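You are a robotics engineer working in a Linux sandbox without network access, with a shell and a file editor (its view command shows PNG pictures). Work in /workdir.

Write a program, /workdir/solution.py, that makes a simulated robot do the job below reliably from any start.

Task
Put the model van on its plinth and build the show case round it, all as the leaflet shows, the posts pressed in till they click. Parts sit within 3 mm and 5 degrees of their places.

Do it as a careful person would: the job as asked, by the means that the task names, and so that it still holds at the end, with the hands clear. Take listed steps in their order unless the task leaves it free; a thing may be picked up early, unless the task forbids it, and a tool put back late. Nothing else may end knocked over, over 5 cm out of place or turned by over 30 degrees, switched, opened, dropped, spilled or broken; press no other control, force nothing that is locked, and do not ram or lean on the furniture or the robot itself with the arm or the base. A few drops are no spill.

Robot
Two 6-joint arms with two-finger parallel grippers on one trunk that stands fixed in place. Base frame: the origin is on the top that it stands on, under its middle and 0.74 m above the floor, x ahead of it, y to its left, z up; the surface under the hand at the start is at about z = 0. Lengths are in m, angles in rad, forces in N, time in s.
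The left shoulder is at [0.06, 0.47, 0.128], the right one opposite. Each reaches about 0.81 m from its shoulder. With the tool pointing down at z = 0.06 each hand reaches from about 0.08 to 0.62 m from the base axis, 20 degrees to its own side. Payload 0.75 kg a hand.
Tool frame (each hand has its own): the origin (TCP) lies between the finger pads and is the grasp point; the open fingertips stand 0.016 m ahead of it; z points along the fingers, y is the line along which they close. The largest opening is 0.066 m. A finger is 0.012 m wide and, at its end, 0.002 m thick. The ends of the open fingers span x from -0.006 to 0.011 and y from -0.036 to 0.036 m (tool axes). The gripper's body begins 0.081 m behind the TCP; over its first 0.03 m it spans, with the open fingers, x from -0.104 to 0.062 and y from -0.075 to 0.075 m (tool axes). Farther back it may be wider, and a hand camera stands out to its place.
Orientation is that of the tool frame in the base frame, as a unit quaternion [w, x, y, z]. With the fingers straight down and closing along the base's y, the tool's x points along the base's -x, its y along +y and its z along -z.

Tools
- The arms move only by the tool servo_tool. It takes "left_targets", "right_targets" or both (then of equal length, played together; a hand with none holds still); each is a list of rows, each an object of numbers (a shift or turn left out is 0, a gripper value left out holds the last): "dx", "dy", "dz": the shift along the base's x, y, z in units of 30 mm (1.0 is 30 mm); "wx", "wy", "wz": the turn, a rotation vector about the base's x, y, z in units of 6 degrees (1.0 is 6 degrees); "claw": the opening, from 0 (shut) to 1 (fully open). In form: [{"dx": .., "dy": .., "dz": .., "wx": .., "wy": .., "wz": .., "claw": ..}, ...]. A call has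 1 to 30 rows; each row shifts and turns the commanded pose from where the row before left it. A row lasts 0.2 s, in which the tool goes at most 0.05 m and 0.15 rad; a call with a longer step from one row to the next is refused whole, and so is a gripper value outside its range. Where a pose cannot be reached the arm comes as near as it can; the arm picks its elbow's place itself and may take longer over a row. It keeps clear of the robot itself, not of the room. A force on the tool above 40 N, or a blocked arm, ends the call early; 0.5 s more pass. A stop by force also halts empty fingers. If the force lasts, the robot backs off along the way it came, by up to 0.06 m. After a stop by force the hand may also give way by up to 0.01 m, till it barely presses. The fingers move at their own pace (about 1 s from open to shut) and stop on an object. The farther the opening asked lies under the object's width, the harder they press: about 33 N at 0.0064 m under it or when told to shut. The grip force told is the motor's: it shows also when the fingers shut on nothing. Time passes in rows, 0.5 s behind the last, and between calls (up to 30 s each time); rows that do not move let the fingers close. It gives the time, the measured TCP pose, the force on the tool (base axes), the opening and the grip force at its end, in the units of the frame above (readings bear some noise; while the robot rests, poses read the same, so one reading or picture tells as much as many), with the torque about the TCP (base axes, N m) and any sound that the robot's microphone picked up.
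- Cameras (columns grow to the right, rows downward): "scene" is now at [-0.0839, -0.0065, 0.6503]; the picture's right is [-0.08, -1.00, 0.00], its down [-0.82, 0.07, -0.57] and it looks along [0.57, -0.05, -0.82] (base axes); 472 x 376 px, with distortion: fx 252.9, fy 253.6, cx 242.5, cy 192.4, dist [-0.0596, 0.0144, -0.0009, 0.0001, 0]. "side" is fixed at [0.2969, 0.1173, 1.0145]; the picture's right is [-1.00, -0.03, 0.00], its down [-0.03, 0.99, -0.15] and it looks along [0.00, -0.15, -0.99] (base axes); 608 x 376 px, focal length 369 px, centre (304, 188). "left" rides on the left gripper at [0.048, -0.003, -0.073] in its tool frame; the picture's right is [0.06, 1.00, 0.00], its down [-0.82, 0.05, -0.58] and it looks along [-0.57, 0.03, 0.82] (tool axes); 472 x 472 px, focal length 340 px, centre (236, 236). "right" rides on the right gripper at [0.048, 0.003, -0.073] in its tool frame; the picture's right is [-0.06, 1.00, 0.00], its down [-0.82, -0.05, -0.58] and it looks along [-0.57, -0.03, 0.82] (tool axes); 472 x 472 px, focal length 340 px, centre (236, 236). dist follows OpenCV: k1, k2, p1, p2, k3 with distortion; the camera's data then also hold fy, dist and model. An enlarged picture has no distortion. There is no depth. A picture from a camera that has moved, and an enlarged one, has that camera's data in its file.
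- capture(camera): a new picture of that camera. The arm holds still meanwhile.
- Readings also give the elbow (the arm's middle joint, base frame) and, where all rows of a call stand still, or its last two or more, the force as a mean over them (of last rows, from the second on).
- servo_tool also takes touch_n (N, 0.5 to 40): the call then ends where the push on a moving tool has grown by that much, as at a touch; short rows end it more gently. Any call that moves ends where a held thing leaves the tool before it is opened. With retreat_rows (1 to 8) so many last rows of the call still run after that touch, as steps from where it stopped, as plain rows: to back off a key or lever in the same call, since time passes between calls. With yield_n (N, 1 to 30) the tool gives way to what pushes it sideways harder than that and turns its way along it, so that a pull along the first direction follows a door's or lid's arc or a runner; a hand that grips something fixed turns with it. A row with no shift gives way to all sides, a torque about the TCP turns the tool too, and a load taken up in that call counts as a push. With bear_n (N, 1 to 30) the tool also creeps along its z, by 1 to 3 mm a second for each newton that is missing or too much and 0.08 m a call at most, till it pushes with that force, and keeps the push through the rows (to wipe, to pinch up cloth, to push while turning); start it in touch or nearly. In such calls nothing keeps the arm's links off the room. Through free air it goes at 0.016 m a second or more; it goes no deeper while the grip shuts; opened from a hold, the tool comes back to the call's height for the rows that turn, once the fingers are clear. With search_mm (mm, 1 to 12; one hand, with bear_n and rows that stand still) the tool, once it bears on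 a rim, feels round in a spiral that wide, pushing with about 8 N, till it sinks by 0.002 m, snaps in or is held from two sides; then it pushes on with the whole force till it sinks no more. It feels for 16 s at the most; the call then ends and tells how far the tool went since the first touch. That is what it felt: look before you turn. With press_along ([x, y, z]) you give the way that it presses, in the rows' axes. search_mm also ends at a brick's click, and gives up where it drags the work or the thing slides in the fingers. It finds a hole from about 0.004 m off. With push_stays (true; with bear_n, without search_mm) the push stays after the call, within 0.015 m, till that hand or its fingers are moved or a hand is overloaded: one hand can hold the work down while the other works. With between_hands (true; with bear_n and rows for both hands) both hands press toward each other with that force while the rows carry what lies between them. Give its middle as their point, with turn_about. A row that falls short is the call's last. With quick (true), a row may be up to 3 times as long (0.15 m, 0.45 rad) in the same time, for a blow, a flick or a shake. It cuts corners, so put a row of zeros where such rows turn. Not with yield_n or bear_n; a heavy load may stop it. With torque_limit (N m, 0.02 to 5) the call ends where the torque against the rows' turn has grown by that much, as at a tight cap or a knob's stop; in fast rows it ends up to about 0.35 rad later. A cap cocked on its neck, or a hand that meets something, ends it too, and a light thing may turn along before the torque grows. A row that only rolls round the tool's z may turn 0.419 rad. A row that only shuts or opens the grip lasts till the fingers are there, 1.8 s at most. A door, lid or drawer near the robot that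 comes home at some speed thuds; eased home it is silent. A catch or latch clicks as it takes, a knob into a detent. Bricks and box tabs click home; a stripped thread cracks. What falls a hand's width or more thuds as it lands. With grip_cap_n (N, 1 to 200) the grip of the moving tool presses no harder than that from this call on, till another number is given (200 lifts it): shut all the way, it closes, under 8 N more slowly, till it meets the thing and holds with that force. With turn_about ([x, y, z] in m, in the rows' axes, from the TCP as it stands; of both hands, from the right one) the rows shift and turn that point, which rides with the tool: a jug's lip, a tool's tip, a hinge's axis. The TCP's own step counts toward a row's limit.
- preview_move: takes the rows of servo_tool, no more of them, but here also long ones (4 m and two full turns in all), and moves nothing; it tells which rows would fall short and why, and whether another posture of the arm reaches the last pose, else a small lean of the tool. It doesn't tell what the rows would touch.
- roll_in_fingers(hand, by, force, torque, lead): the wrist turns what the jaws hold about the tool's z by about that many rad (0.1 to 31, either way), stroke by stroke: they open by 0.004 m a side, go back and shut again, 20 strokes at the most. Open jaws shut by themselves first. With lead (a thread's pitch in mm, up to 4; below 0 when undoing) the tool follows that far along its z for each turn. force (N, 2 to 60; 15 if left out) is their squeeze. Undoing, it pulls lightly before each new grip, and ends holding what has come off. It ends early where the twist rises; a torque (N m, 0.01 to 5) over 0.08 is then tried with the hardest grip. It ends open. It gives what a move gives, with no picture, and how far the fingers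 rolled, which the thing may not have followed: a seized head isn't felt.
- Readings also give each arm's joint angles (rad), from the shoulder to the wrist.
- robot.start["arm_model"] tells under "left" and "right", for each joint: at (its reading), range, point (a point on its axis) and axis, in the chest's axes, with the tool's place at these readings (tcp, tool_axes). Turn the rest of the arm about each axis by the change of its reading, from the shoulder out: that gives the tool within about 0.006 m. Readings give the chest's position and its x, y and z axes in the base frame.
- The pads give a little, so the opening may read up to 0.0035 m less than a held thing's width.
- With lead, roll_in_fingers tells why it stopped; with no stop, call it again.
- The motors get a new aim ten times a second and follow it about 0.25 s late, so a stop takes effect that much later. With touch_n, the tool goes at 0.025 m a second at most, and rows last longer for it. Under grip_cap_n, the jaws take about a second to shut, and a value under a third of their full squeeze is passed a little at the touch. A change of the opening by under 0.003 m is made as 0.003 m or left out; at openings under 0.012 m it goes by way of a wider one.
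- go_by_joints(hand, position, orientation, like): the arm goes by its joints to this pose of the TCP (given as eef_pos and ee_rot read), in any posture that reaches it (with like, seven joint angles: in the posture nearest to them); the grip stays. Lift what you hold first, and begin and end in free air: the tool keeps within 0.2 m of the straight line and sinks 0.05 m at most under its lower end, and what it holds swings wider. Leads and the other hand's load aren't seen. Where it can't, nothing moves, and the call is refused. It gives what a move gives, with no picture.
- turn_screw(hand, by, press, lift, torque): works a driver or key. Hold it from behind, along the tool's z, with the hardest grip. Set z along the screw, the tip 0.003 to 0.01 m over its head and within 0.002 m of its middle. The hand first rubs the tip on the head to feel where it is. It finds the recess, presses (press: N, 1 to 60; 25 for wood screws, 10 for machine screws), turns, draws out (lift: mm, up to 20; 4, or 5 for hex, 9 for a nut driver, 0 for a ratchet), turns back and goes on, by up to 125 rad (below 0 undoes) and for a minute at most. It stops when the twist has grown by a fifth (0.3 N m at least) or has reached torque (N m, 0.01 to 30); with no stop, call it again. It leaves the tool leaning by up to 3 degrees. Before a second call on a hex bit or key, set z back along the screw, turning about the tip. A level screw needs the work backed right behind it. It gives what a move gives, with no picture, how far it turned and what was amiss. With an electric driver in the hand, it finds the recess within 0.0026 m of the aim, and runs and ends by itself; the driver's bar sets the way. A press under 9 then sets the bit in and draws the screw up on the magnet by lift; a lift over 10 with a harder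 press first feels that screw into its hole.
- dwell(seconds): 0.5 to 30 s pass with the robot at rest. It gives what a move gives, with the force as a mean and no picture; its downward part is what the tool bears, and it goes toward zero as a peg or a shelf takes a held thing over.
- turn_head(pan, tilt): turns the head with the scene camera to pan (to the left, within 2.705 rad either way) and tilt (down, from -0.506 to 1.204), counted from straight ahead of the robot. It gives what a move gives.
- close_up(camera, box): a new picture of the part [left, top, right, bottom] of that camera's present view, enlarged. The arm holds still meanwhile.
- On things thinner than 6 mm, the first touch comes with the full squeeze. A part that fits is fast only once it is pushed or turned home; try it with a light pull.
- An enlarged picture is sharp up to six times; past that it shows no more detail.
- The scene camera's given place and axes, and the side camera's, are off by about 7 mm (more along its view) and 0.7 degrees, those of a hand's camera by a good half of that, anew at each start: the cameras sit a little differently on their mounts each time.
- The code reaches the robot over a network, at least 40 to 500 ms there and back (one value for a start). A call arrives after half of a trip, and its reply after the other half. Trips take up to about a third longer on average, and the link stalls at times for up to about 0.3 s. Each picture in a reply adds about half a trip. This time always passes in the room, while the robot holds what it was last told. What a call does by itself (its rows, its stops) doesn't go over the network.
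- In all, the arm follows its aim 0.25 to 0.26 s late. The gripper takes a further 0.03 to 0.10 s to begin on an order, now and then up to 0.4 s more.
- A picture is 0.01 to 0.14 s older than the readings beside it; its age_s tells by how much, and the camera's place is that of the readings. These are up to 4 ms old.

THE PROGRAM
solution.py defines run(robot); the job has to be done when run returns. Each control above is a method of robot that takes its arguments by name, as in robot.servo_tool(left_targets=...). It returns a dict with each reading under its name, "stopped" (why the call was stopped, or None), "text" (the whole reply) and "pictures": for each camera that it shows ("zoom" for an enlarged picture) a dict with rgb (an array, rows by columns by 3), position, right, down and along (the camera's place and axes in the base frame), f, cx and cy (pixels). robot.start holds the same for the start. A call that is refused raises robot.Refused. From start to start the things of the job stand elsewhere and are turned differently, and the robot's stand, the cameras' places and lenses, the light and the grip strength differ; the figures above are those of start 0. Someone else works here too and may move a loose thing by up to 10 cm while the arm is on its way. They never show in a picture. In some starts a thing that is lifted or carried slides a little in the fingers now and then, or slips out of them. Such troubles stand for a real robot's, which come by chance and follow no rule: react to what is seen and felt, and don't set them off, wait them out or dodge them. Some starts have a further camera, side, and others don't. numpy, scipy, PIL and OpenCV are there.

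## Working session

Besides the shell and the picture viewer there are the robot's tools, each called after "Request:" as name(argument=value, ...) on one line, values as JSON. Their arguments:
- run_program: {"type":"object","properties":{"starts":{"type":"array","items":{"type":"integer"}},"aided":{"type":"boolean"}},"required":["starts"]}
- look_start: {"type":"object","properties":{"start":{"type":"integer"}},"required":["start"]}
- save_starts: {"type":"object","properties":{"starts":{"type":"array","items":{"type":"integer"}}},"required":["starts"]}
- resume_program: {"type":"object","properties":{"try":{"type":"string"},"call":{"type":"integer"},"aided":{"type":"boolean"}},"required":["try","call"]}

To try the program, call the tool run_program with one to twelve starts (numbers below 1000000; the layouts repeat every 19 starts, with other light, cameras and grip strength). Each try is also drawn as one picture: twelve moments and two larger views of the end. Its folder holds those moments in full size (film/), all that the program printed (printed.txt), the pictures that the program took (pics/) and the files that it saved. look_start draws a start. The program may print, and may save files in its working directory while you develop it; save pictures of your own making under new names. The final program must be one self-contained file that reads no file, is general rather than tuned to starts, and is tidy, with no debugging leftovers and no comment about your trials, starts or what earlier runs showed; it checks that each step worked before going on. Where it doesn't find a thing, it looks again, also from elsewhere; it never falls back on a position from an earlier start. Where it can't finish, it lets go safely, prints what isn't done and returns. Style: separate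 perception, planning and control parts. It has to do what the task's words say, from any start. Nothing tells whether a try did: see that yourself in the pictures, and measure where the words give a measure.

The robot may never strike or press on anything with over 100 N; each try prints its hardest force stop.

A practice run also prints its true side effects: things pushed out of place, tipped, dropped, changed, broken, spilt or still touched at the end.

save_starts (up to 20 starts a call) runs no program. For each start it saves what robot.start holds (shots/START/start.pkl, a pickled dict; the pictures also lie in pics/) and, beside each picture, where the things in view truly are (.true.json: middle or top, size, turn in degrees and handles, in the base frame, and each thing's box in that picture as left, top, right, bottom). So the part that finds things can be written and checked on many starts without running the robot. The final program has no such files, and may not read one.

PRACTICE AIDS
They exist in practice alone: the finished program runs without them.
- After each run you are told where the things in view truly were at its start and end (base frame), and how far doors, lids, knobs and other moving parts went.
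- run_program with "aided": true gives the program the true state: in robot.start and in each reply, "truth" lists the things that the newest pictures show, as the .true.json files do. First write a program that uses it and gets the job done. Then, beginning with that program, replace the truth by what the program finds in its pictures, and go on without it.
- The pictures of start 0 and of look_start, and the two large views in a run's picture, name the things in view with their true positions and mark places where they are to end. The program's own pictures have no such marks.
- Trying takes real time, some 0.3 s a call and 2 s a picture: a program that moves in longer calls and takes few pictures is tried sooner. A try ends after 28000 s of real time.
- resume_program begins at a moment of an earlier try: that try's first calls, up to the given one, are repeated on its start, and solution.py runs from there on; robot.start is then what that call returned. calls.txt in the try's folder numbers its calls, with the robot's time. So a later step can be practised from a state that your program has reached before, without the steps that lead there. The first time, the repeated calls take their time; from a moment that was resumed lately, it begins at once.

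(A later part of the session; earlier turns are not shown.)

```bash
cd /workdir && cat src/d_see.py
```

```text
# ======================================================================================
# Perception: finding things, and where the hands truly are
# ======================================================================================

class Trouble(Exception):
    """A step didn't work out as it should."""


class Calibration:
    """Learns from looks how an arm's true hand lies off its readings (a Kalman filter).

    The state: the base's pose, the joints' offsets, their sag, the hand's offset, and the joints' play,
    which is forgotten as the arm moves on.
    """

    PLAY = 0.15 * DEG

    def __init__(self, kinematics):
        self.kinematics, self.base, self.last = kinematics, pose(), np.zeros(6)
        self.state = np.zeros((5, 6))
        self.covariance = np.diag(np.r_[spread(9 * MM, 0.8 * DEG), [2.5 * DEG] * 6, [1.5 * DEG] * 6,
                                        spread(3 * MM, 0.7 * DEG), [self.PLAY] * 6] ** 2)

    def weight_shares(self, q):
        """Roughly how much of the arm's weight each joint bears."""
        lever = self.kinematics.jacobian(q)[2]
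        return lever / np.array([1, 0.6, 0.4, 0.4, 0.4, 1])

    def move_on(self, q):
        kept = np.exp(-np.abs(q - self.last) / 0.25 - np.abs(q - self.last).max() / 0.5)
        fading = np.r_[np.ones(24), kept]
        self.state[4] *= kept
        self.covariance *= np.outer(fading, fading)
        self.covariance[24:, 24:] += np.diag((1.02 - kept ** 2) * self.PLAY ** 2)
        self.last = q

    def offsets(self, q):
        return self.state[1] + self.state[2] * self.weight_shares(q) + self.state[4]

    def origin(self):
        return nudged(self.base, self.state[0])

    def hand(self, q):
        return self.origin() @ self.kinematics.forward(q + self.offsets(q)) @ local_step(self.state[3])

    def joints(self, hand):
        """The readings at which the hand truly has this pose."""
        true = self.kinematics.solve(inverse(self.origin()) @ hand @ inverse(local_step(self.state[3])))
        return true - self.offsets(true - self.state[1])

    def slopes(self, q):
        origin, hand = self.origin(), self.hand(q)
        by_base = np.eye(6)
        by_base[:3, 3:] = -cross_matrix(hand[:3, 3] - origin[:3, 3])
        by_joints = np.kron(np.eye(2), origin[:3, :3]) @ self.kinematics.jacobian(q + self.offsets(q))
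        return np.hstack([by_base, by_joints, by_joints * self.weight_shares(q),
                          np.kron(np.eye(2), hand[:3, :3]), by_joints])

    def doubt(self, q):
        slopes = self.slopes(q)
        return slopes @ self.covariance @ slopes.T + np.diag(spread(0.15 * MM, 0.05 * DEG) ** 2)

    def learn(self, q, hand, uncertainty):
        """Takes in the outcome of a fit that began from doubt(q)."""
        before = self.doubt(q)
        gain = self.covariance @ self.slopes(q).T @ np.linalg.inv(before)
        for _ in range(2):
            self.state += (gain @ gap(hand, self.hand(q))).reshape(5, 6)
        self.covariance -= gain @ (before - uncertainty) @ gain.T


class Hand(Frame):
    """An arm as the model sees it: the hand's true pose, and all that rides on it."""

    def __init__(self, link, side):
        super().__init__(pose())
        self.link, self.side = link, side
        start = link.robot.start
        self.kinematics = Kinematics(start["arm_model"][side], np.array(start["chest position"]))
        self.calibration = Calibration(self.kinematics)
        self.camera = Frame(inverse(self.read_pose()) @ stated_camera(start["pictures"][side]), self)
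        self.fingers = [Body("finger", FINGERS[k], pose(), self) for k in (-1, 1)]
        self.palm = Body("palm", PALM, pose(), self)
        self.links = [Body("arm", shape, pose()) for shape in (UPPER_ARM, FOREARM)]

    def read(self, name):
        return self.link.reading[f"{self.side}_{name}"]

    def read_pose(self):
        return self.link.tools[self.side]

    def joints(self):
        return self.kinematics.solve(self.read_pose())

    def update(self):
        q = self.joints()
        self.T = self.calibration.hand(q)
        for body, T in zip(self.links, self.kinematics.chain(q + self.calibration.offsets(q))):
            body.T = self.calibration.origin() @ T
        for finger, k in zip(self.fingers, (-1, 1)):
            finger.local = pose((0, k * (self.read("opening") / 2 - 0.07 * MM), 0))
        return self

    def belief(self):
        self.calibration.move_on(self.joints())
        return Belief(self.update(), self.calibration.doubt(self.joints()))

    def bodies(self):
        return self.fingers + [self.palm] + self.links


def likeness(rgb, material):
    """How like a material each pixel looks, from 0 to 1, in light or shade."""
    difference = np.log(rgb + 15) - np.log(COLOURS[MATERIAL[material]] + 15).astype(np.float32)
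    brightness = difference.mean(-1)
    tint = ((difference - brightness[..., None]) ** 2).sum(-1)
    return np.exp(-0.5 * (tint / TINT_SPREAD.get(material, 0.16) ** 2 + (brightness / 0.55) ** 2) ** 2)


TINT_SPREAD = {"teal": 0.4, "brass": 0.5, "walnut": 0.25, "mat": 0.2}
UNLIKE = {"teal": ("leaflet", "plinth"), "cream": ("plinth",), "post": ("plinth",), "frame": ("plinth",)}


def pixel_grid(left, top, width, height):
    return np.stack(np.meshgrid(left + np.arange(width), top + np.arange(height)), -1).reshape(-1, 2).astype(float)


def point_at_height(view, pixel, z):
    camera = view.camera.T
    ray = camera[:3, :3] @ view.rays(np.array([pixel], float))[0]
    return camera[:3, 3] + ray * (z - camera[2, 3]) / ray[2]


def best_overlay(view, bodies, votes):
    """Slides the picture of the bodies over the votes for each material: the best score and shift in pixels."""
    outline = view.project(np.vstack([body.corners() for body in bodies]))
    corner, size = np.floor(outline.min(0)).astype(int), np.ceil(np.ptp(outline, axis=0)).astype(int) + 1
    reach, step = int(size.max() / 3), max(1, int(size.max() / 90))
    labels = cast(view, bodies, corner + step * pixel_grid(0, 0, *(size // step)))[2].reshape(size[::-1] // step)
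    span = (size + 2 * reach) // step
    window = (corner - reach + step * pixel_grid(0, 0, *span)).astype(np.float32).reshape(span[1], span[0], 2)
    scores = sum(cv2.matchTemplate(cv2.remap(vote, window[..., 0], window[..., 1], cv2.INTER_NEAREST),
                                   np.float32(labels == MATERIAL[material]), cv2.TM_CCORR)
                 for material, vote in votes.items())
    _, score, _, best = cv2.minMaxLoc(scores)
    return score * step ** 2, step * np.array(best) - reach


def overlay_poses(view, body, riders, votes, seed, stances, floor):
    """Each stance of the body, put where its picture best overlays the votes near the seed pixel."""
    found = []
    for rot in stances:
        lowest = (body.shape.bulk @ rot[2]).min()
        middle = rot @ body.shape.middle
        pixel = np.array(seed, float)
        z = floor(point_at_height(view, pixel, MAT_TOP * MM + middle[2] - lowest)) + middle[2] - lowest
        body.T = pose(point_at_height(view, pixel, z) - middle, rot)
        score, shift = best_overlay(view, [body] + riders, votes)
        found.append((score, pose(point_at_height(view, pixel + shift, z) - middle, rot)))
    return found


def stances_of(kind):
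    """The ways in which a part may rest."""
    lying = about_y(90 * DEG)
    rests = {POST.name: (lying,), LONG_PANE.name: (lying,), SHORT_PANE.name: (lying,)}.get(kind.name, (np.eye(3),))
    whole = 360 if kind.likeness == 1 else 180
    return [about_z(yaw * DEG) @ rest for rest in rests for yaw in range(0, whole, 12)]


class Observer:
    """Takes the pictures and keeps the bench and the hands true to them."""

    def __init__(self, link, bench, hands):
        self.link, self.bench, self.hands = link, bench, hands
        self.cameras = {"scene": Frame(pose()), **{hand.side: hand.camera for hand in hands}}
        self.wide = {name: View(link.robot.start["pictures"][name], camera) for name, camera in self.cameras.items()}

    def bodies(self):
        return self.bench.bodies() + [body for hand in self.hands for body in hand.bodies()]

    def picture(self, name, points=None, margin=10 * MM):
        """The camera's whole view, or an enlarged one round some points."""
        wide = self.wide[name]
        low, size = np.zeros(2), wide.size
        if points is not None:
            seen = apply(inverse(wide.camera.T), points)
            pixels = wide.pixels(seen)
            extent = np.ptp(pixels, axis=0) + 2 * margin * wide.f / seen[:, 2].min()
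            size = np.ceil(wide.size * np.clip((extent / wide.size).max(), 1 / 6, 1))
            low = np.round(np.clip((pixels.min(0) + pixels.max(0) - size) / 2, 0, wide.size - size))
        return self.link.picture(name, (*low, *(low + size)))

    def view(self, name, points=None, margin=10 * MM):
        return View(self.picture(name, points, margin), self.cameras[name])

    def find_fingers(self, hand):
        """Sets the hand's camera straight by its fingers: they alone are dark both now and at the start."""
        view = View(self.picture(hand.side), Frame(hand.camera.local))
        view.rgb = np.maximum(view.rgb, self.wide[hand.side].rgb).clip(0, 130)
        fingers = [Body(finger.name, finger.shape, finger.local) for finger in hand.update().fingers]
        stated, best = view.camera.T, GOOD_FIT
        for offset in itertools.product((0, -7 * MM, 7 * MM), (0,), (0, -7 * MM, 7 * MM)):
            view.camera.T = shifted(stated, offset)
            belief = Belief(view.camera, spread(4 * MM, 0.35 * DEG), mean=stated)
            share = Fit([view], fingers, fingers, [belief]).search().refine().agreement()[0]
            if share > best:
                best, hand.camera.local = share, view.camera.T

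    def find_board(self):
        """Places the scene camera, and with it the robot, in the board's frame."""
        picture, camera = self.picture("scene"), self.cameras["scene"]
        stated = stated_camera(picture)
        view, board = View(picture, Frame(stated)), Body("board", BOARD, pose())
        votes = {name: 2 * likeness(view.rgb, name) - 1 for name in ("mat", "walnut")}
        seed = cv2.minMaxLoc(cv2.blur(votes["mat"], (int(view.f * 0.7), int(view.f * 0.2))))[3]
        for yaws in (range(-30, 31, 10), range(-30, 31, 2)):
            board.T = max(overlay_poses(view, board, [Body("plinth", PLINTH, pose(), board)], votes, seed,
                                        [about_z(yaw * DEG) for yaw in yaws], lambda point: 0.0),
                          key=lambda found: found[0])[1]
            seed = view.project(board.middle())
        stand = Frame(pose())
        camera.parent, camera.local, view.camera = stand, inverse(board.T) @ stated, camera
        beliefs = [Belief(stand, spread(np.array([6, 6, 1]) * MM, np.array([0.1, 0.1, 1.5]) * DEG)),
                   Belief(camera, spread(7 * MM, 0.7 * DEG), stand)]
        bodies = self.bench.bodies()
        Fit([view], bodies, bodies, beliefs).search().refine()
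        views = [self.view("scene", slab(0, y, 130, 120, (0, 60)) * MM) for y in (-240, 240)]
        views.append(self.view("scene", self.bench.plinth.corners()))
        fit = Fit(views, bodies, bodies, beliefs).refine((8, 5, 3, 2))
        camera.attach(None)
        for hand in self.hands:
            hand.calibration.base = camera.T @ inverse(stated)
            hand.update()
        return fit.agreement(self.bench.fixtures)[0] > GOOD_FIT

    def find_leaflet(self):
        """The leaflet stands behind the board; the hands have to keep clear of it."""
        leaflet = Body("leaflet", LEAFLET, pose())
        view = self.view("scene", slab(280, 0, 130, 380, (0, 270)) * MM)
        table = view.mask([slab(260, 0, 100, 380, (0,)) * MM])
        votes = {"paper": np.float32(table * (2 * likeness(self.balanced(view), "paper") - 0.6))}
        seed = view.project(np.array([280, 0, 132]) * MM)
        for _ in range(3):
            leaflet.T = overlay_poses(view, leaflet, [], votes, seed, [np.eye(3)], lambda point: 0.0)[0][1]
            seed = view.project(leaflet.middle())
        belief = Belief(leaflet, spread(np.array([12, 12, 0.3]) * MM, np.array([0.1, 0.5, 3]) * DEG))
        if Fit([view], self.bodies() + [leaflet], [leaflet], [belief]).search().refine().agreement()[0] > 0.4:
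            self.bench.fixtures.append(leaflet)

    def balanced(self, view):
        """The picture's colours, scaled so that the mat has its usual one; glare counts as cream."""
        pixels = 6 * pixel_grid(0, 0, *(view.size // 6))
        pixels = pixels[cast(view, self.bodies(), pixels)[2] == MATERIAL["mat"]]
        if len(pixels) < 30:
            return view.rgb
        scaled = view.rgb * np.float32(COLOURS[MATERIAL["mat"]] / np.median(view.colours(pixels), axis=0))
        return np.where(view.rgb.min(-1, keepdims=True) > 225, np.float32(COLOURS[MATERIAL["cream"]]), scaled)

    def votes_for(self, part, view):
        """For each of the part's colours, how much each pixel speaks for the part being there."""
        rgb, bench, votes = self.balanced(view), view.mask([slab(10, 0, 270, 450, (0, 50)) * MM]), {}
        for name in part.kind.colours:
            known = [block for body in self.bodies() for block in body.bulk()
                     if body is not part and body.name not in ("board",) + UNLIKE.get(name, ())]
            votes[name] = np.float32(np.where(bench & ~view.mask(known, grown=2), 1.6 * likeness(rgb, name) - 0.6, -0.1))
        return votes

    def confirm(self, part, name="scene"):
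        """Whether one camera sees a part near where it was."""
        return bool(self.follow([self.view(name, part.corners(), 25 * MM)], [part], lambda slack: part_belief(part, slack)))

    def find(self, kind, name="scene"):
        """Searches one camera's view of the bench for a part that may lie anywhere."""
        part = Part(kind, pose())
        self.bench.parts.append(part)
        view = self.view(name, slab(10, 0, 200, 420, (0,)) * MM if name == "scene" else None)
        votes = self.votes_for(part, view)
        signs, found = cv2.GaussianBlur(votes[part.kind.colours[0]].clip(0), (0, 0), view.f * 0.02), []
        for _ in range(4):
            seed = cv2.minMaxLoc(signs)[3]
            cv2.circle(signs, seed, int(view.f * 0.08), 0, -1)
            found += overlay_poses(view, part, [], votes, seed, stances_of(part.kind), self.bench.floor)
        found.sort(key=lambda guess: -guess[0])
        tried = []
        for score, guess in found[:12]:
            if score <= 0.6 * found[0][0] or any(like_poses(part.kind, guess, T, 15 * MM, 20 * DEG) for T in tried):
                continue
            tried.append(guess)
            part.T = guess
            closer = self.view(name, part.corners(), 20 * MM)
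            for deviation in (spread(np.array([5, 5, 2]) * MM, np.array([4, 4, 7]) * DEG), spread(2 * MM, 3 * DEG)):
                fit = self.fit([closer], [part], [Belief(part, deviation)]).search().refine()
            share, count = fit.agreement()
            if share > GOOD_FIT and count > 40:
                return True
        self.bench.parts.remove(part)
        return False

    def fit(self, views, wanted, beliefs):
        return Fit(views, self.bodies(), wanted, beliefs)

    def look(self, hands, part=None, scene=False):
        """Measures the hands, a part with them, and with the scene camera the plinth too.

        The first hand's camera takes in all it can. Returns whether the part was seen near its believed place.
        """
        plinth = self.bench.plinth
        focus = plinth.corners() if part is None else np.vstack([part.corners(), part.corners() - (0, 0, 25 * MM)])
        views = [self.view(hand.side, focus if k else None, 22 * MM) for k, hand in enumerate(hands)]
        views += [self.view("scene", np.vstack([focus, plinth.corners()]))] if scene else []
        for hand in self.hands:
            hand.update()
        marks = [body for body in self.bench.bodies() if body is not part and body.name != "leaflet"
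                 and (body in self.bench.fixtures or body.installed or body.kind not in (VAN, LID))]
        beliefs = [hand.belief() for hand in hands]
        for view, belief in zip(list(views), beliefs):
            share, count = self.fit([view], marks, [belief]).search().refine().agreement()
            if share < POOR_FIT and count > 20:
                belief.frame.update()
                views.remove(view)
        if scene:
            sliding = np.array([1, 1, 0.05, 0.05, 0.05, 1])
            riders = [body for body in marks if body.rides_on(plinth)]
            beliefs += self.follow(views[-1:], riders, lambda slack: Belief(plinth, slack * sliding * spread(0.2 * MM, 0.1 * DEG)))
        found = self.follow(views, [part], lambda slack: part_belief(part, slack)) if part else []
        if views and beliefs + found:
            fit = self.fit(views, marks + [part] * len(found), beliefs + found).refine((3, 2))
            seen_at = part.T if part else None
            for hand in hands:
                hand.calibration.learn(hand.joints(), hand.T, fit.uncertainty(hand))
                hand.update()
            if found:
                part.T = seen_at
        return bool(found)

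    def follow(self, views, bodies, believe):
        """Fits a thing where it was, and again as if it had moved. Returns the belief that holds, if any."""
        outcomes = []
        for slack, margin in ((1, 0.0), (4, 0.03), (14, 0.06)):
            belief = believe(slack)
            before, fit = belief.frame.local, self.fit(views, bodies, [belief])
            share, count = (fit.refine((4, 3, 2)) if slack == 1 else fit.search().refine()).agreement()
            if share > POOR_FIT and count > 15:
                outcomes.append((share - margin, belief, belief.frame.local))
            belief.frame.local = before
            if share > 0.94:
                break
        if not outcomes:
            return []
        _, belief, best = max(outcomes, key=lambda outcome: outcome[0])
        belief.frame.local = best
        return [belief]


GOOD_FIT, POOR_FIT = 0.6, 0.45


def part_belief(part, slack):
    """How far a part may be off: in the fingers it slides and turns mostly in the pads' plane."""
    if not isinstance(part.parent, Hand):
        return Belief(part, slack * spread(0.4 * MM, 0.4 * DEG), part.parent)
    about_pads = np.eye(6)
    about_pads[:3, 3:] = -cross_matrix(part.local[:3, 3])
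    across = min(slack, 2.5)
    root = about_pads * spread(np.array([slack, 0.5 * across, slack]) * 0.4 * MM,
                               np.array([0.6 * across, slack, across]) * 0.5 * DEG)
    return Belief(part, root @ root.T, part.parent)


def twins(kind, T):
    """The poses in which a part of this kind looks the same as in T."""
    return [T @ flat_pose(0, 0, 0, 2 * np.pi * k / kind.likeness) for k in range(kind.likeness)]


def nearest_twin(kind, T, other):
    return max(twins(kind, T), key=lambda twin: np.trace(twin[:3, :3].T @ other[:3, :3]))


def like_poses(kind, first, second, distance, angle):
    step = gap(nearest_twin(kind, first, second), second)
    return norm(step[:3]) < distance and norm(step[3:]) < angle
```

```bash
cd /workdir && cat src/e_plan.py src/f_arm.py
```

```text
# ======================================================================================
# Planning
# ======================================================================================

PAD = 2.5 * MM          # the pads' middle along the hand's x
STAND_OFF = 55 * MM     # the hand comes to a part, and leaves it, along this much of its z
LIFT, HOVER = 28 * MM, 16 * MM
TILTS = np.array([0, 12, -12, 22, -22, 30, -30, 38, -38, 46, -46]) * DEG
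TABLE = slab(0, 0, 900, 900, (-50, 0))[None] * MM
OFF_THE_MAT = np.array([slab(100, side * 600, 300, 205, (0, 150)) for side in (-1, 1)]) * MM
ALL_WAYS = np.array([about_z(yaw * DEG) @ about_y(lean * DEG) @ UP
                     for lean in (30, 60, 90) for yaw in range(0, 360, 20)])


def clearance(moving, fixed):
    """A lower bound on the distance between two sets of eight-cornered blocks."""
    blocks = np.concatenate([moving, fixed])
    edges = np.concatenate([blocks[:, [1, 2, 4]] - blocks[:, :1], blocks[:, [6, 5, 3]] - blocks[:, 7:]])
    ways = np.cross(edges, np.roll(edges, 1, axis=1)).reshape(-1, 3)
    ways = np.vstack([ways / np.linalg.norm(ways, axis=1)[:, None], ALL_WAYS]).T
    first, second = moving @ ways, fixed @ ways
    return np.maximum(first.min(1)[:, None] - second.max(1), second.min(1) - first.max(1)[:, None]).max(2).min()


def hand_bulk(T, opening):
    return apply(T, np.concatenate([FINGERS[k].bulk + (0, k * opening / 2, 0) for k in (-1, 1)] + [PALM.bulk]))


def posture_cost(q):
    """How awkward a posture is; infinite near a joint's end or with the arm stretched."""
    _, shoulder, elbow, twist, bend, roll = q
    if not (shoulder < 1.3 and 0.42 < elbow < 2.6 and abs(twist) < 1.7 and 0.4 < bend < 2.08 and abs(roll) < 2.9):
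        return np.inf
    excess = np.array([(0.85 - elbow) / 0.3, (bend - 1.85) / 0.2, (0.8 - bend) / 0.3, (abs(roll) - 2.4) / 0.4])
    return (excess.clip(0) ** 2).sum() + 0.05 * roll ** 2


def grips_of(kind, upright):
    """Poses of the hand in a part's frame. A part that lies flat is taken by the very fingertips."""
    pull_back = pose((-PAD, 0, 0 if upright else -8 * MM))
    for k, tilt, offset in itertools.product(range(kind.turns), TILTS, kind.grip_offsets):
        rot = about_z(np.pi / 2 + 2 * np.pi * k / kind.turns) @ about_y(np.pi + tilt)
        yield (tilt / (30 * DEG)) ** 2 + (offset / 0.03) ** 2, pose((0, offset, kind.grip_height), rot) @ pull_back


def backed(T, distance=STAND_OFF):
    return T @ pose((0, 0, -distance))


def fingertip(tilt):
    """The lowest point of the shut fingers, in the hand's frame."""
    return np.array([2.9 - 4.5 * np.sign(tilt), 0, 14.4]) * MM


class Transfer(NamedTuple):
    cost: float
    hand: Hand
    part: Part
    grip: np.ndarray    # the hand's pose in the part's frame
    goal: np.ndarray    # the part's pose at the end


class Planner:
    def __init__(self, bench, hands):
        self.bench, self.hands = bench, hands

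    def obstacles(self, without=None):
        return np.concatenate([TABLE] + [body.bulk() for body in self.bench.bodies() if body is not without])

    def transfer(self, part, start, goal, depth):
        """The best way to take a part from start to goal in one grip, or None."""
        options = []
        for hand, (cost, grip) in itertools.product(self.hands, grips_of(part.kind, lean_of(start) < 45 * DEG)):
            cost += self.stroke_cost(hand, start @ grip, LIFT)
            if cost < np.inf:
                options += [Transfer(cost + self.stroke_cost(hand, twin @ grip, depth + HOVER), hand, part, grip, twin)
                            for twin in twins(part.kind, goal)]
        best, obstacles = None, self.obstacles(part)
        for option in sorted(options, key=lambda option: option.cost):
            if option.cost >= (best.cost if best else np.inf):
                break
            room = min(clearance(hand_bulk(backed(T @ option.grip, back), part.kind.opening), obstacles)
                       for T in (start, option.goal) for back in (0, STAND_OFF / 2, STAND_OFF))
            cost = option.cost + 3 * max(0, 1 - room / (10 * MM)) ** 2
            if room > 0.5 * MM and cost < (best.cost if best else np.inf):
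                best = option._replace(cost=cost)
        return best

    @staticmethod
    def stroke_cost(hand, T, rise):
        return max(posture_cost(hand.calibration.joints(each)) for each in (raised(T, rise), T, backed(T)))

    def step(self, parts, goal):
        """The best transfer of one of the parts to the goal, or else to a place from where there is one."""
        options = [self.transfer(part, part.T, goal, part.kind.depth) for part in parts]
        best = min(filter(None, options), key=lambda option: option.cost, default=None)
        if best is None and parts[0].kind in (VAN, LID):
            return self.staging(parts[0], goal), False
        return best, True

    def staging(self, part, goal):
        """A transfer to a free place on the mat, from where the part can go to its goal."""
        others = self.obstacles(part)
        others = others[others[..., 2].max(1) > (MAT_TOP + 1) * MM]
        mat, best = self.bench.board.bulk()[0], None
        places = sorted(itertools.product(range(-80, 121, 25), range(-250, 301, 25)), key=norm)
        for (x, y), yaw in itertools.product(places, range(0, 360 // part.kind.likeness, 30)):
            place = spot(x, y, MAT_TOP, yaw * DEG)
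            footprint = part.corners(place)[:, :2]
            if (np.any(footprint < mat.min(0)[:2] - 15 * MM) or np.any(footprint > mat.max(0)[:2] + 15 * MM)
                    or clearance(part.bulk(place), others) < 10 * MM):
                continue
            first = self.transfer(part, part.T, place, 0)
            second = first and self.transfer(part, place, goal, part.kind.depth)
            if second and first.cost + second.cost < (best.cost if best else np.inf):
                best = first._replace(cost=first.cost + second.cost)
            if best and best.cost < 2 + norm((x, y)) / 25:
                break
        return best

    def press(self, post):
        """The hand, and its pose, whose shut fingertips bear best on the post's top."""
        top, options = apply(post.T, (0, 0, POST_HEIGHT * MM)), []
        for hand, yaw, tilt in itertools.product(self.hands, range(0, 360, 45), TILTS[:5]):
            T = pose(top, about_z(yaw * DEG) @ about_y(np.pi + tilt)) @ pose(-fingertip(tilt))
            options.append((self.stroke_cost(hand, T, LIFT) + (tilt / (15 * DEG)) ** 2, hand, T))
        cost, hand, T = min(options, key=lambda option: option[0])
        return (hand, T) if cost < np.inf else (None, None)

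    def vantage(self, hand):
        """Where an idle hand waits: at its own side, with the plinth in its camera's view."""
        side = 1 if hand.side == "left" else -1
        return pose((-10 * MM, side * 380 * MM, 250 * MM), about_z(-side * np.pi / 2) @ about_y(np.pi - 36 * DEG))

    def route(self, hand, goal, opening, load=None):
        """Joint angles along a way to the goal, which rises over all that stands between."""
        calibration = hand.calibration
        obstacles = np.concatenate([self.obstacles(load), OFF_THE_MAT] + [
            body.bulk() for other in self.hands if other is not hand for body in other.bodies()])

        def room(q):
            T = calibration.hand(q)
            bulk = hand_bulk(T, opening)
            return clearance(bulk if load is None else np.concatenate([bulk, load.bulk(T @ load.local)]), obstacles)

        def lifted(q, level):
            T = calibration.hand(q)
            rise = max(0.0, level - T[2, 3])
            straight = calibration.joints(raised(T, rise))
            if posture_cost(straight) < posture_cost(q) + 1:
                return straight
            return q - np.eye(6)[1] * rise / norm((T[:3, 3] - apply(calibration.origin(), hand.kinematics.shoulder))[:2])

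        start, end = hand.joints(), calibration.joints(goal)
        ends = [(calibration.hand(q)[:3, 3], room(q)) for q in (start, end)]
        best = (-np.inf, None)
        for level in (0.0, 0.13, 0.16, 0.19, 0.22, 0.26, 0.3):
            path = joint_path(hand.kinematics, [start, lifted(start, level), lifted(end, level), end], 12 * MM)
            spare = min(room(q) - min([25 * MM] + [near - 3 * MM + 0.1 * norm(calibration.hand(q)[:3, 3] - point)
                                                   for point, near in ends]) for q in path)
            best = max(best, (spare, path), key=lambda option: option[0])
            if spare >= 0:
                break
        return best[1]


def effort(first, second):
    """The size of a move between two poses, with a turn counted as the way of a point 0.22 m out."""
    step = gap(first, second)
    return max(norm(step[:3]), 0.22 * norm(step[3:]))


def joint_path(kinematics, corners, spacing):
    path = [corners[0]]
    for start, end in zip(corners, corners[1:]):
        coarse = [kinematics.forward(q) for q in np.linspace(start, end, 9)]
        count = math.ceil(8 * max(map(effort, coarse, coarse[1:])) / spacing - 1e-6)
        path += list(np.linspace(start, end, count + 1)[1:])


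# ======================================================================================
# Control
# ======================================================================================

ROW_UNITS, FULL_OPENING = spread(30 * MM, 6 * DEG), 66 * MM
JOINT_STIFFNESS = np.array([55, 340, 280, 14, 55, 10])     # N m / rad


class Link:
    """Makes the robot's calls, and keeps the newest readings and each tool's pose as read."""

    def __init__(self, robot):
        self.robot, self.reading, self.tools, self.mounts = robot, {}, {}, {}
        self.note(robot.start)

    def note(self, reading):
        self.reading = reading
        for side in ("left", "right"):
            w, x, y, z = reading[f"{side}_ee_rot"]
            self.tools[side] = pose(reading[f"{side}_eef_pos"], Rotation.from_quat([x, y, z, w]).as_matrix())

    def call(self, name, **arguments):
        self.note(getattr(self.robot, name)(**arguments))
        return self.reading

    def picture(self, camera, box):
        """An arm may creep on after a call; a hand camera's stated place tells where it has got to."""
        picture = self.robot.close_up(camera=camera, box=[int(edge) for edge in box])["pictures"]["zoom"]
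        if camera in self.tools:
            mount = self.mounts.setdefault(camera, inverse(self.tools[camera]) @ stated_camera(picture))
            self.tools[camera] = stated_camera(picture) @ inverse(mount)
        return picture


class Arm:
    """Moves one hand. The soft joints trail their command, so fine moves are steered by the readings."""

    def __init__(self, link, hand):
        self.link, self.hand = link, hand

    def send(self, steps, opening=None, **options):
        """Plays one row for each step of the command (a shift and a turn, in the base's axes)."""
        rows = [dict(zip(("dx", "dy", "dz", "wx", "wy", "wz"), map(float, step / ROW_UNITS))) for step in steps]
        if opening is not None:
            rows[0]["claw"] = float(np.clip(opening / FULL_OPENING, 0, 1))
        for chunk in np.array_split(np.array(rows), math.ceil(len(rows) / 30)):
            reply = self.link.call("servo_tool", **{f"{self.hand.side}_targets": list(chunk)}, **options)
            if reply["stopped"]:
                break
        self.hand.update()
        return reply

    def follow(self, path, opening=None):
        """Runs along joint angles, with a gentle start and end."""
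        forward = self.hand.kinematics.forward
        poses = [forward(q) for q in path]
        way = np.r_[0, np.cumsum(list(map(effort, poses, poses[1:])))]
        share = np.linspace(0, 1, math.ceil(way[-1] / (22 * MM)) + 3)
        marks = way[-1] * (share - 0.35 * np.sin(2 * np.pi * share) / (2 * np.pi))
        poses = [forward([np.interp(mark, way, column) for column in path.T]) for mark in marks]
        return self.send(list(map(gap, poses[1:], poses)), opening)

    def correction(self, goal):
        """The step of the command that would bring the true hand to the goal."""
        return gap(self.hand.kinematics.forward(self.hand.calibration.joints(goal)), self.hand.read_pose())

    def shift(self, step, pace=10 * MM, **options):
        """Moves the command along a straight line."""
        count = max(1, math.ceil(max(norm(step[:3]), 0.22 * norm(step[3:])) / pace))
        return self.send([step / count] * count, **options)

    def reach(self, goal, sideways=1.0 * MM, upward=2.0 * MM, tries=5):
        """Goes straight to the goal, and corrects until it is within the given distances."""
        for k in range(tries):
            miss = gap(goal, self.hand.T)
            if norm(miss[:2]) < sideways and abs(miss[2]) < upward and norm(miss[3:]) < 1 * DEG:
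                return True
            step = self.correction(goal)
            if k and abs(miss[2]) < upward:
                step[2] = 0
            if self.shift(step)["stopped"]:
                break
        return False

    def sink(self, goal, height, gain=0.8, stride=2 * MM, patience=10 * MM):
        """Lowers the hand to a height over the goal, keeping it plumb over it. Tells whether it got there.

        Where something holds it up, the strain that has built up is taken back.
        """
        strain = np.zeros(6)
        while (above := self.hand.T[2, 3] - goal[2, 3]) > height:
            if -strain[2] > patience:
                self.shift(-strain)
                return False
            down = min(max(stride, (above - height) / 3), 8 * MM)
            before, plumb = self.hand.read_pose(), self.correction(raised(self.hand.T, -down))
            step = plumb + gain * (self.correction(raised(goal, above - down)) - plumb)
            if -strain[2] > 4 * MM and down < 4 * MM:
                step = self.lean(np.zeros(3), 1)
                step *= down / -step[2]
            self.shift(step)
            strain += step - gap(self.hand.read_pose(), before)
            if strain[2] > 0 or above - (self.hand.T[2, 3] - goal[2, 3]) > 0.7 * down:
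                strain[:] = 0
        return True

    def lean(self, point, force):
        """The step of the command that makes a point of the hand push straight down with more force."""
        wrench = np.r_[-UP, np.cross(self.hand.read_pose()[:3, :3] @ point, -UP)] * force
        jacobian = self.hand.kinematics.jacobian(self.hand.joints())
        return jacobian @ (jacobian.T @ wrench / JOINT_STIFFNESS)

    def set_fingers(self, opening):
        return self.send([np.zeros(6)] * 2, opening)
```

```bash
cd /workdir && cat src/g_job.py dbg.py replay.py rec.py mont.py; ls runs; ls runs/019 | head -50
```

```text
ATTEMPTS = 6


def sits(part, place, proud):
    """Whether a part is in its place, or at most so much above it."""
    miss = gap(nearest_twin(part.kind, part.T, place.T), place.T)
    return norm(miss[:2]) < 2.5 * MM and abs(miss[2]) < proud and norm(miss[3:]) < 3.5 * DEG


class Builder:
    """Carries out the leaflet's steps, and checks each."""

    def __init__(self, robot):
        self.link, self.bench = Link(robot), Bench()
        self.hands = [Hand(self.link, side) for side in ("left", "right")]
        self.arms = {hand: Arm(self.link, hand) for hand in self.hands}
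        self.eyes, self.planner = Observer(self.link, self.bench, self.hands), Planner(self.bench, self.hands)
        self.doubtful = None

    def other(self, hand):
        return self.hands[1 - self.hands.index(hand)]

    def survey(self):
        """Takes the hands out of the way and finds everything."""
        for hand, arm in self.arms.items():
            aside = shifted(self.planner.vantage(hand), (0.34, 0, 0))
            corners = [hand.kinematics.solve(T) for T in (hand.read_pose(), raised(hand.read_pose(), 30 * MM), aside)]
            arm.follow(joint_path(hand.kinematics, corners, 12 * MM))
        self.link.call("turn_head", pan=0, tilt=0.9)
        self.link.call("dwell", seconds=1.5)
        for hand in self.hands:
            self.eyes.find_fingers(hand)
        if not self.eyes.find_board():
            raise Trouble("the board wasn't found")
        self.eyes.find_leaflet()
        for kind in (VAN, LID):
            self.eyes.find(kind)
        for hand in self.hands:
            self.eyes.look([hand])

    def build(self):
        for kind, places in itertools.groupby(self.bench.places, key=lambda place: place.kind.name):
            places = list(places)
            for place in places:
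                self.persist(self.install, place)
            if kind == POST.name:
                for place in places:
                    self.persist(self.press, place)

    def persist(self, action, place):
        """Tries a step until it tells that it's done."""
        for _ in range(ATTEMPTS):
            try:
                if action(place):
                    return
            except Trouble as trouble:
                print(f"{place.name}: {trouble}")
                self.recover()
        raise Trouble(f"the {place.name} couldn't be set")

    def install(self, place):
        if place.part:
            return True
        if not self.bench.loose(place.kind):
            self.search(place.kind)
        transfer, final = self.planner.step(self.bench.loose(place.kind), place.T)
        if transfer is None:
            raise Trouble("no hand can bring it to its place")
        hand, part, goal = transfer.hand, transfer.part, Frame(transfer.goal)
        goal.attach(self.bench.plinth if final else None)
        self.doubtful = part
        self.pick(transfer)
        self.put(hand, part, goal)
        self.release(hand, part)
        if final and sits(part, place, 4 * MM if place.kind is POST else 2 * MM):
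            part.attach(self.bench.plinth)
            part.installed, place.part = True, part
        self.doubtful = None
        return part.installed

    def search(self, kind):
        if not any(self.eyes.find(kind, name) for name in ("scene", "left", "right")):
            raise Trouble(f"no {kind.name} is in sight")

    def recover(self):
        """Clears the view, and looks again for the part that was being handled."""
        part, self.doubtful = self.doubtful, None
        for hand, arm in self.arms.items():
            if effort(hand.update().T, self.planner.vantage(hand)) > 40 * MM:
                arm.set_fingers(max(hand.read("opening"), part.kind.opening if part else 0))
                arm.reach(raised(hand.T, 40 * MM), sideways=5 * MM, upward=8 * MM)
                self.park(hand)
                self.eyes.look([hand])
        if part:
            part.attach(None)
            if not self.eyes.confirm(part):
                self.bench.parts.remove(part)
                self.eyes.find(part.kind)

    def travel(self, hand, goal, opening=None, load=None):
        width = hand.read("opening") if opening is None else opening
        self.arms[hand].follow(self.planner.route(hand.update(), goal, width, load), opening)

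    def park(self, hand):
        if effort(hand.update().T, self.planner.vantage(hand)) > 40 * MM:
            self.travel(hand, self.planner.vantage(hand), FULL_OPENING)

    def inspect(self, hand, part):
        """Looks at a part near the plinth with all cameras."""
        if not self.eyes.look([hand, self.other(hand)], part, scene=True):
            raise Trouble(f"the {part.name} is lost from sight")

    def pick(self, transfer):
        hand, part, grip = transfer.hand, transfer.part, transfer.grip
        arm, kind = self.arms[hand], part.kind

        def sight():
            if not self.eyes.look([hand], part):
                raise Trouble(f"the {part.name} isn't where it was")

        self.park(self.other(hand))
        self.travel(hand, raised(backed(part.T @ grip), 15 * MM), kind.opening)
        sight()
        arm.reach(raised(part.T @ grip, 36 * MM), sideways=2 * MM, upward=6 * MM)
        sight()
        arm.sink(part.T @ grip, 1 * MM, patience=16 * MM)
        arm.set_fingers(0)
        if abs(hand.read("opening") - kind.width) > 4 * MM:
            raise Trouble(f"the {part.name} wasn't gripped")
        drift = gap(inverse(hand.T) @ part.T @ grip, pose())
        part.parent, part.local = hand, local_step(drift * (1, 0, 1, 0, 1, 0)) @ inverse(grip)
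        arm.reach(raised(hand.T, LIFT), sideways=5 * MM, upward=8 * MM)

    def put(self, hand, part, goal):
        arm, depth = self.arms[hand], part.kind.depth

        def seat():
            return goal.T @ inverse(part.local)

        self.travel(hand, raised(seat(), depth + HOVER), load=part)
        for _ in range(5):
            self.inspect(hand, part)
            arm.sink(seat(), depth + 6 * MM, patience=25 * MM)
            self.inspect(hand, part)
            if arm.sink(seat(), depth - min(depth / 2, 3 * MM)):
                break
            arm.reach(raised(hand.T, HOVER), sideways=5 * MM, upward=5 * MM)
        else:
            raise Trouble(f"the {part.name} won't go in")
        arm.sink(seat(), (4 if part.kind is POST else 0.7) * MM, gain=0.5)
        self.inspect(hand, part)

    def release(self, hand, part):
        arm = self.arms[hand]
        part.attach(None)
        arm.set_fingers(part.kind.opening)
        arm.reach(raised(hand.T, 40 * MM), sideways=5 * MM, upward=8 * MM)
        self.inspect(hand, part)

    def press(self, place):
        post = place.part
        hand, T = self.planner.press(post)
        arm = self.arms[hand]
        self.park(self.other(hand))
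        self.travel(hand, raised(T, 30 * MM), 0)
        for height in (8 * MM, -8 * MM):
            self.inspect(hand, post)
            arm.sink(T, height, patience=25 * MM if height > 0 else 8 * MM)
        self.inspect(hand, post)
        tip, pushed = apply(inverse(T), apply(post.T, (0, 0, POST_HEIGHT * MM))), np.zeros(6)
        for _ in range(16):
            step = arm.lean(tip, 3)
            reply = arm.shift(step)
            pushed += step
            if reply["stopped"] or "snap" in reply["text"]:
                break
        if not reply["stopped"]:
            arm.shift(-pushed)
        arm.reach(raised(hand.T, 25 * MM), sideways=5 * MM, upward=8 * MM)
        self.inspect(hand, post)
        return "snap" in reply["text"]


def run(robot):
    builder = Builder(robot)
    builder.survey()
    builder.build()
# development hooks (never part of the final file)
import time,pickle,os
np.set_printoptions(suppress=True,precision=2,linewidth=220)
LOG=open('o.txt','w',buffering=1) if os.getcwd()!='/workdir' else None
import re
def log(*a): print(re.sub(r'\[ ','[',re.sub(' +',' ',' '.join(map(str,a)))).replace('. ',' ').replace('.]',']').replace('-0 ','0 ').replace(' ]',']'),file=LOG)
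def mmdeg(g): return g/spread(MM,DEG)
def draw(e,sc=1):
    im=(255*(e.view.rgb[:,:,::-1].clip(0,255)/255)**0.7).astype(np.uint8); im=cv2.resize(im,None,fx=sc,fy=sc,interpolation=cv2.INTER_CUBIC)
    for p,m,q in zip(e.pixel,e.misses(),e.quality):
        c=(0,255,0) if abs(m)<0.6 else (0,255,255) if abs(m)<1.3 else (0,0,255)
        if q<0.1: c=(255,0,255)
        cv2.circle(im,tuple(np.round(((p+0.5)*sc-0.5)*16).astype(int)),8*sc,c,-1,shift=4)
    return im
def sheet(edges,sc=1):
    ims=[draw(e,sc) for e in edges]; return np.hstack([np.pad(i,((0,472*sc-i.shape[0]),(0,0),(0,0))) for i in ims])
FITS=[]
_refine=Fit.refine
def refine(self,*a,**k):
    r=_refine(self,*a,**k); FITS.append(self); del FITS[:-12]; return r
Fit.refine=refine
NLOOK=[0]
def snap(tag):
    NLOOK[0]+=1
    if FITS and FITS[-1].edges: cv2.imwrite(f'L{NLOOK[0]:03d}_{tag}.jpg',sheet(FITS[-1].edges),[cv2.IMWRITE_JPEG_QUALITY,92])
    return NLOOK[0]
def ags(): return ' '.join(('%.2f/%d'%f.agreement()).lstrip('0') for f in FITS if f.edges)
def wrap(name):
    old=getattr(Observer,name)
    def new(self,*a,**k):
        FITS.clear(); t=time.process_time(); r=old(self,*a,**k)
        x=(self.bench.parts[-1].T if r else pose()) if name=='find' else self.bench.fixtures[-1].T if name=='find_leaflet' else a[0].camera.local if name=='find_fingers' else self.hands[0].calibration.base
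        log(f'#{snap(name)}',name,getattr(a[0],'name','') if a else '',r,ags(),mmdeg(gap(x,pose())),'%.1fs'%(time.process_time()-t)); return r
    setattr(Observer,name,new)
for n in('find','find_leaflet','find_board','find_fingers'): wrap(n)
_look=Observer.look
def look(self,hands,part=None,*a,**k):
    FITS.clear(); t=time.process_time(); H=[h.update().T for h in hands]; P=part.local if part else None
    r=_look(self,hands,part,*a,**k)
    s=f"#{snap((part.name if part else 'hand').replace(' ',''))} look t={self.link.reading['t']:.0f} {r} [{ags()}] "+' '.join(h.side[0]+str(mmdeg(gap(h.T,T)).round(1)) for h,T in zip(hands[:1],H))+(f" pl{mmdeg(gap(self.bench.plinth.T,pose()))[[0,1,5]].round(1)}" if k.get('scene') else '')
    if part: s+=f" part{mmdeg(gap(part.local,P)).round(1)}"+(f" off{mmdeg(gap(WATCH[0].T,WATCH[1].T)).round(1)}" if WATCH else '')
    log(s); return r
Observer.look=look
_call=Link.call
def call(self,name,**a):
    r=_call(self,name,**a)
    extra=[l for l in r['text'].split('\n') if l and not l.startswith(('t:','left_','right_','chest','head','left joints','right joints','stops so far','stopped in'))] if name not in('close_up','capture') else []
    if extra or r['stopped']: log('   !!',name,'t=%.0f'%r['t'],r['stopped'],[e[:200] for e in extra])
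    return r
Link.call=call
class Recorder:
    def __init__(s,robot):
        s.robot=robot; s.start=robot.start; s.Refused=robot.Refused; s.f=open('rec.pkl','wb'); pickle.dump(robot.start,s.f)
    def __getattr__(s,name):
        def f(**a):
            r=getattr(s.robot,name)(**a); NCALL[0]+=1; pickle.dump((name,a,r),s.f); s.f.flush(); return r
        return f
def recorded(robot): return robot if getattr(type(robot),'replaying',False) else Recorder(robot)

LINK=[None]; NCALL=[0]; TRACE=[True]
_send=Arm.send
def send(self,steps,opening=None,**o):
    before=self.hand.update().T; r=_send(self,steps,opening,**o); tot=np.sum(steps,0); h=self.hand
    if TRACE[0]: log(f"  c{NCALL[0]} {h.side[0]} n{len(steps)} cmd{mmdeg(tot).round(1)} did{mmdeg(gap(h.T,before)).round(1)} F{np.array(h.read('wrist_force')).round(0)} op{h.read('opening')*1e3:.1f}",o or '',(f"off{mmdeg(gap(WATCH[0].T,WATCH[1].T)).round(1)}" if WATCH else ''))
    return r
Arm.send=send
WATCH=[]
def save(b,tag):
    st=dict(n=NCALL[0],scene=b.eyes.cameras['scene'].T,mounts=b.link.mounts,hands=[(h.camera.local,{k:v for k,v in vars(h.calibration).items() if k!='kinematics'}) for h in b.hands],
        leaflet=[f.T for f in b.bench.fixtures[2:]],plinth=b.bench.plinth.T,places=[p.part and b.bench.parts.index(p.part) for p in b.bench.places],extra=[{k:v for k,v in vars(p).items() if isinstance(v,bool)} for p in b.bench.places],
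        parts=[(p.kind.name,p.local,p.installed,p.parent and getattr(p.parent,'side','plinth')) for p in b.bench.parts])
    pickle.dump(st,open(f'state_{NCALL[0]}.pkl','wb')); log('== saved',tag,'at call',NCALL[0])
def load(robot,run_dir,n):
    st=pickle.load(open(f'/workdir/runs/{run_dir}/state_{n}.pkl','rb')); NCALL[0]=n
    robot.start=pickle.load(open(f'/workdir/runs/{run_dir}/rec.pkl','rb')); b=Builder(robot)
    robot.f.seek(0); robot.f.truncate(); pickle.dump(robot.start,robot.f)
    b.link.call('dwell',seconds=0.5)
    b.eyes.cameras['scene'].local=st['scene']; b.link.mounts=st['mounts']
    for h,(c,v) in zip(b.hands,st['hands']): h.camera.local=c; vars(h.calibration).update(v); h.update()
    b.bench.fixtures+=[Body('leaflet',LEAFLET,T) for T in st['leaflet']]; b.bench.parts=[]; b.bench.plinth.local=st['plinth']
    for name,T,inst,par in st['parts']:
        p=Part({k.name:k for _,k,_ in LEAFLET_ORDER}[name],T); p.installed=inst; p.parent={'plinth':b.bench.plinth,**{h.side:h for h in b.hands}}.get(par); b.bench.parts.append(p)
    for p,k,e in zip(b.bench.places,st['places'],st['extra']): p.part=None if k is None else b.bench.parts[k]; vars(p).update(e)
    return b
def hook(name,before=None,after=None):
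    old=getattr(Builder,name)
    def new(self,*a,**k):
        if before: before(self,*a,**k)
        try: r=old(self,*a,**k)
        except Trouble as e: log('TROUBLE in',name,e); raise
        if after: after(self,r,*a,**k)
        return r
    setattr(Builder,name,new)
def _pick(b,tr): WATCH.clear(); log('PICK',tr.part.name,tr.hand.side,'cost %.1f'%tr.cost,'from',(tr.part.T[:3,3]*1e3).round(),'toolz',(tr.goal@tr.grip)[:3,2])
def _put(b,h,part,goal,*a,**k): WATCH[:]=[part,goal]; save(b,'picked')
def _press(b,place): WATCH[:]=[place.part,Frame(nearest_twin(POST,place.T,place.part.T))]; log('PRESS',place.name)
def _end(b,r,place):
    if WATCH: log('END',place.name,r,mmdeg(gap(WATCH[0].T,WATCH[1].T)).round(1)); WATCH.clear(); save(b,'done')
hook('survey',after=lambda b,r:save(b,'survey')); hook('pick',_pick); hook('put',_put); hook('install',after=_end); hook('press',_press,_end); hook('recover',lambda b:(WATCH.clear(),log('RECOVER')))
_run=run
def run(robot): _run(recorded(robot))
"""Runs solution.py offline against the recorded replies of a try (as long as it makes the same calls)."""
import pickle,sys,os
run_dir=os.path.abspath(sys.argv[1]); os.makedirs('/workdir/rp',exist_ok=True); os.system('rm -f /workdir/rp/*'); os.chdir('/workdir/rp')
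def records():
    f=open(run_dir+'/rec.pkl','rb')
    while True:
        try: yield pickle.load(f)
        except EOFError: return
class End(BaseException): pass
class Robot:
    replaying=True
    class Refused(Exception): pass
    def __init__(s): s.it=records(); s.start=next(s.it)
    def __getattr__(s,name):
        def f(**a):
            try: n,b,r=next(s.it)
            except StopIteration: raise End('record ends')
            if n!=name or a.get('camera')!=b.get('camera'): raise End(f'diverged: {name} {a.get("camera")} vs {n} {b.get("camera")}')
            return r
        return f
G={'__name__':'sol'}; exec(compile(open(sys.argv[2] if len(sys.argv)>2 else '/workdir/solution.py').read(),'/workdir/solution.py','exec'),G)
try: G['run'](Robot())
except End as e: print(e)
import pickle,sys
def records(run):
    f=open(f'/workdir/runs/{run}/rec.pkl','rb'); out=[pickle.load(f)]
    while True:
        try: out.append(pickle.load(f))
        except EOFError: return out
import sys,cv2,numpy as np
def mont(files,out,cols=3,scale=1.0,flip=False,gamma=1.0):
    ims=[cv2.imread(f) if isinstance(f,str) else f for f in files]
    if flip: ims=[i[::-1,::-1] for i in ims]
    h=max(i.shape[0] for i in ims); w=max(i.shape[1] for i in ims)
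    o=[]
    for k,i in enumerate(ims):
        c=np.zeros((h,w,3),np.uint8); c[:i.shape[0],:i.shape[1]]=i
        if gamma!=1: c=(255*(c/255.)**gamma).astype(np.uint8)
        c=cv2.resize(c,None,fx=scale,fy=scale,interpolation=cv2.INTER_AREA if scale<1 else cv2.INTER_CUBIC)
        if isinstance(files[k],str): cv2.putText(c,files[k].split('/')[-1][:-4],(2,12),0,0.45,(0,255,255),1)
        o.append(c)
    cols=min(cols,len(o))
    while len(o)%cols: o.append(o[0]*0)
    cv2.imwrite(out,np.vstack([np.hstack(o[i:i+cols]) for i in range(0,len(o),cols)]))
if __name__=='__main__':
    import argparse
    a=argparse.ArgumentParser(); a.add_argument('f',nargs='+'); a.add_argument('-c',type=int,default=3); a.add_argument('-s',type=float,default=1); a.add_argument('-r',action='store_true'); a.add_argument('-g',type=float,default=1); a.add_argument('-o',default='pics/m.png')
    x=a.parse_args(); mont(x.f,x.o,x.c,x.s,x.r,x.g)
002_start1
003_start0
004_start0
005_start0
006_start0
007_start0
008_start0
009_start1
009_start2
009_start5
010_start1
011_start0
012_start0
013_start6
014_start6
015_start6
016_start6
017_start6
018_start6
019_start6ls: cannot access 'runs/019': No such file or directory
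```

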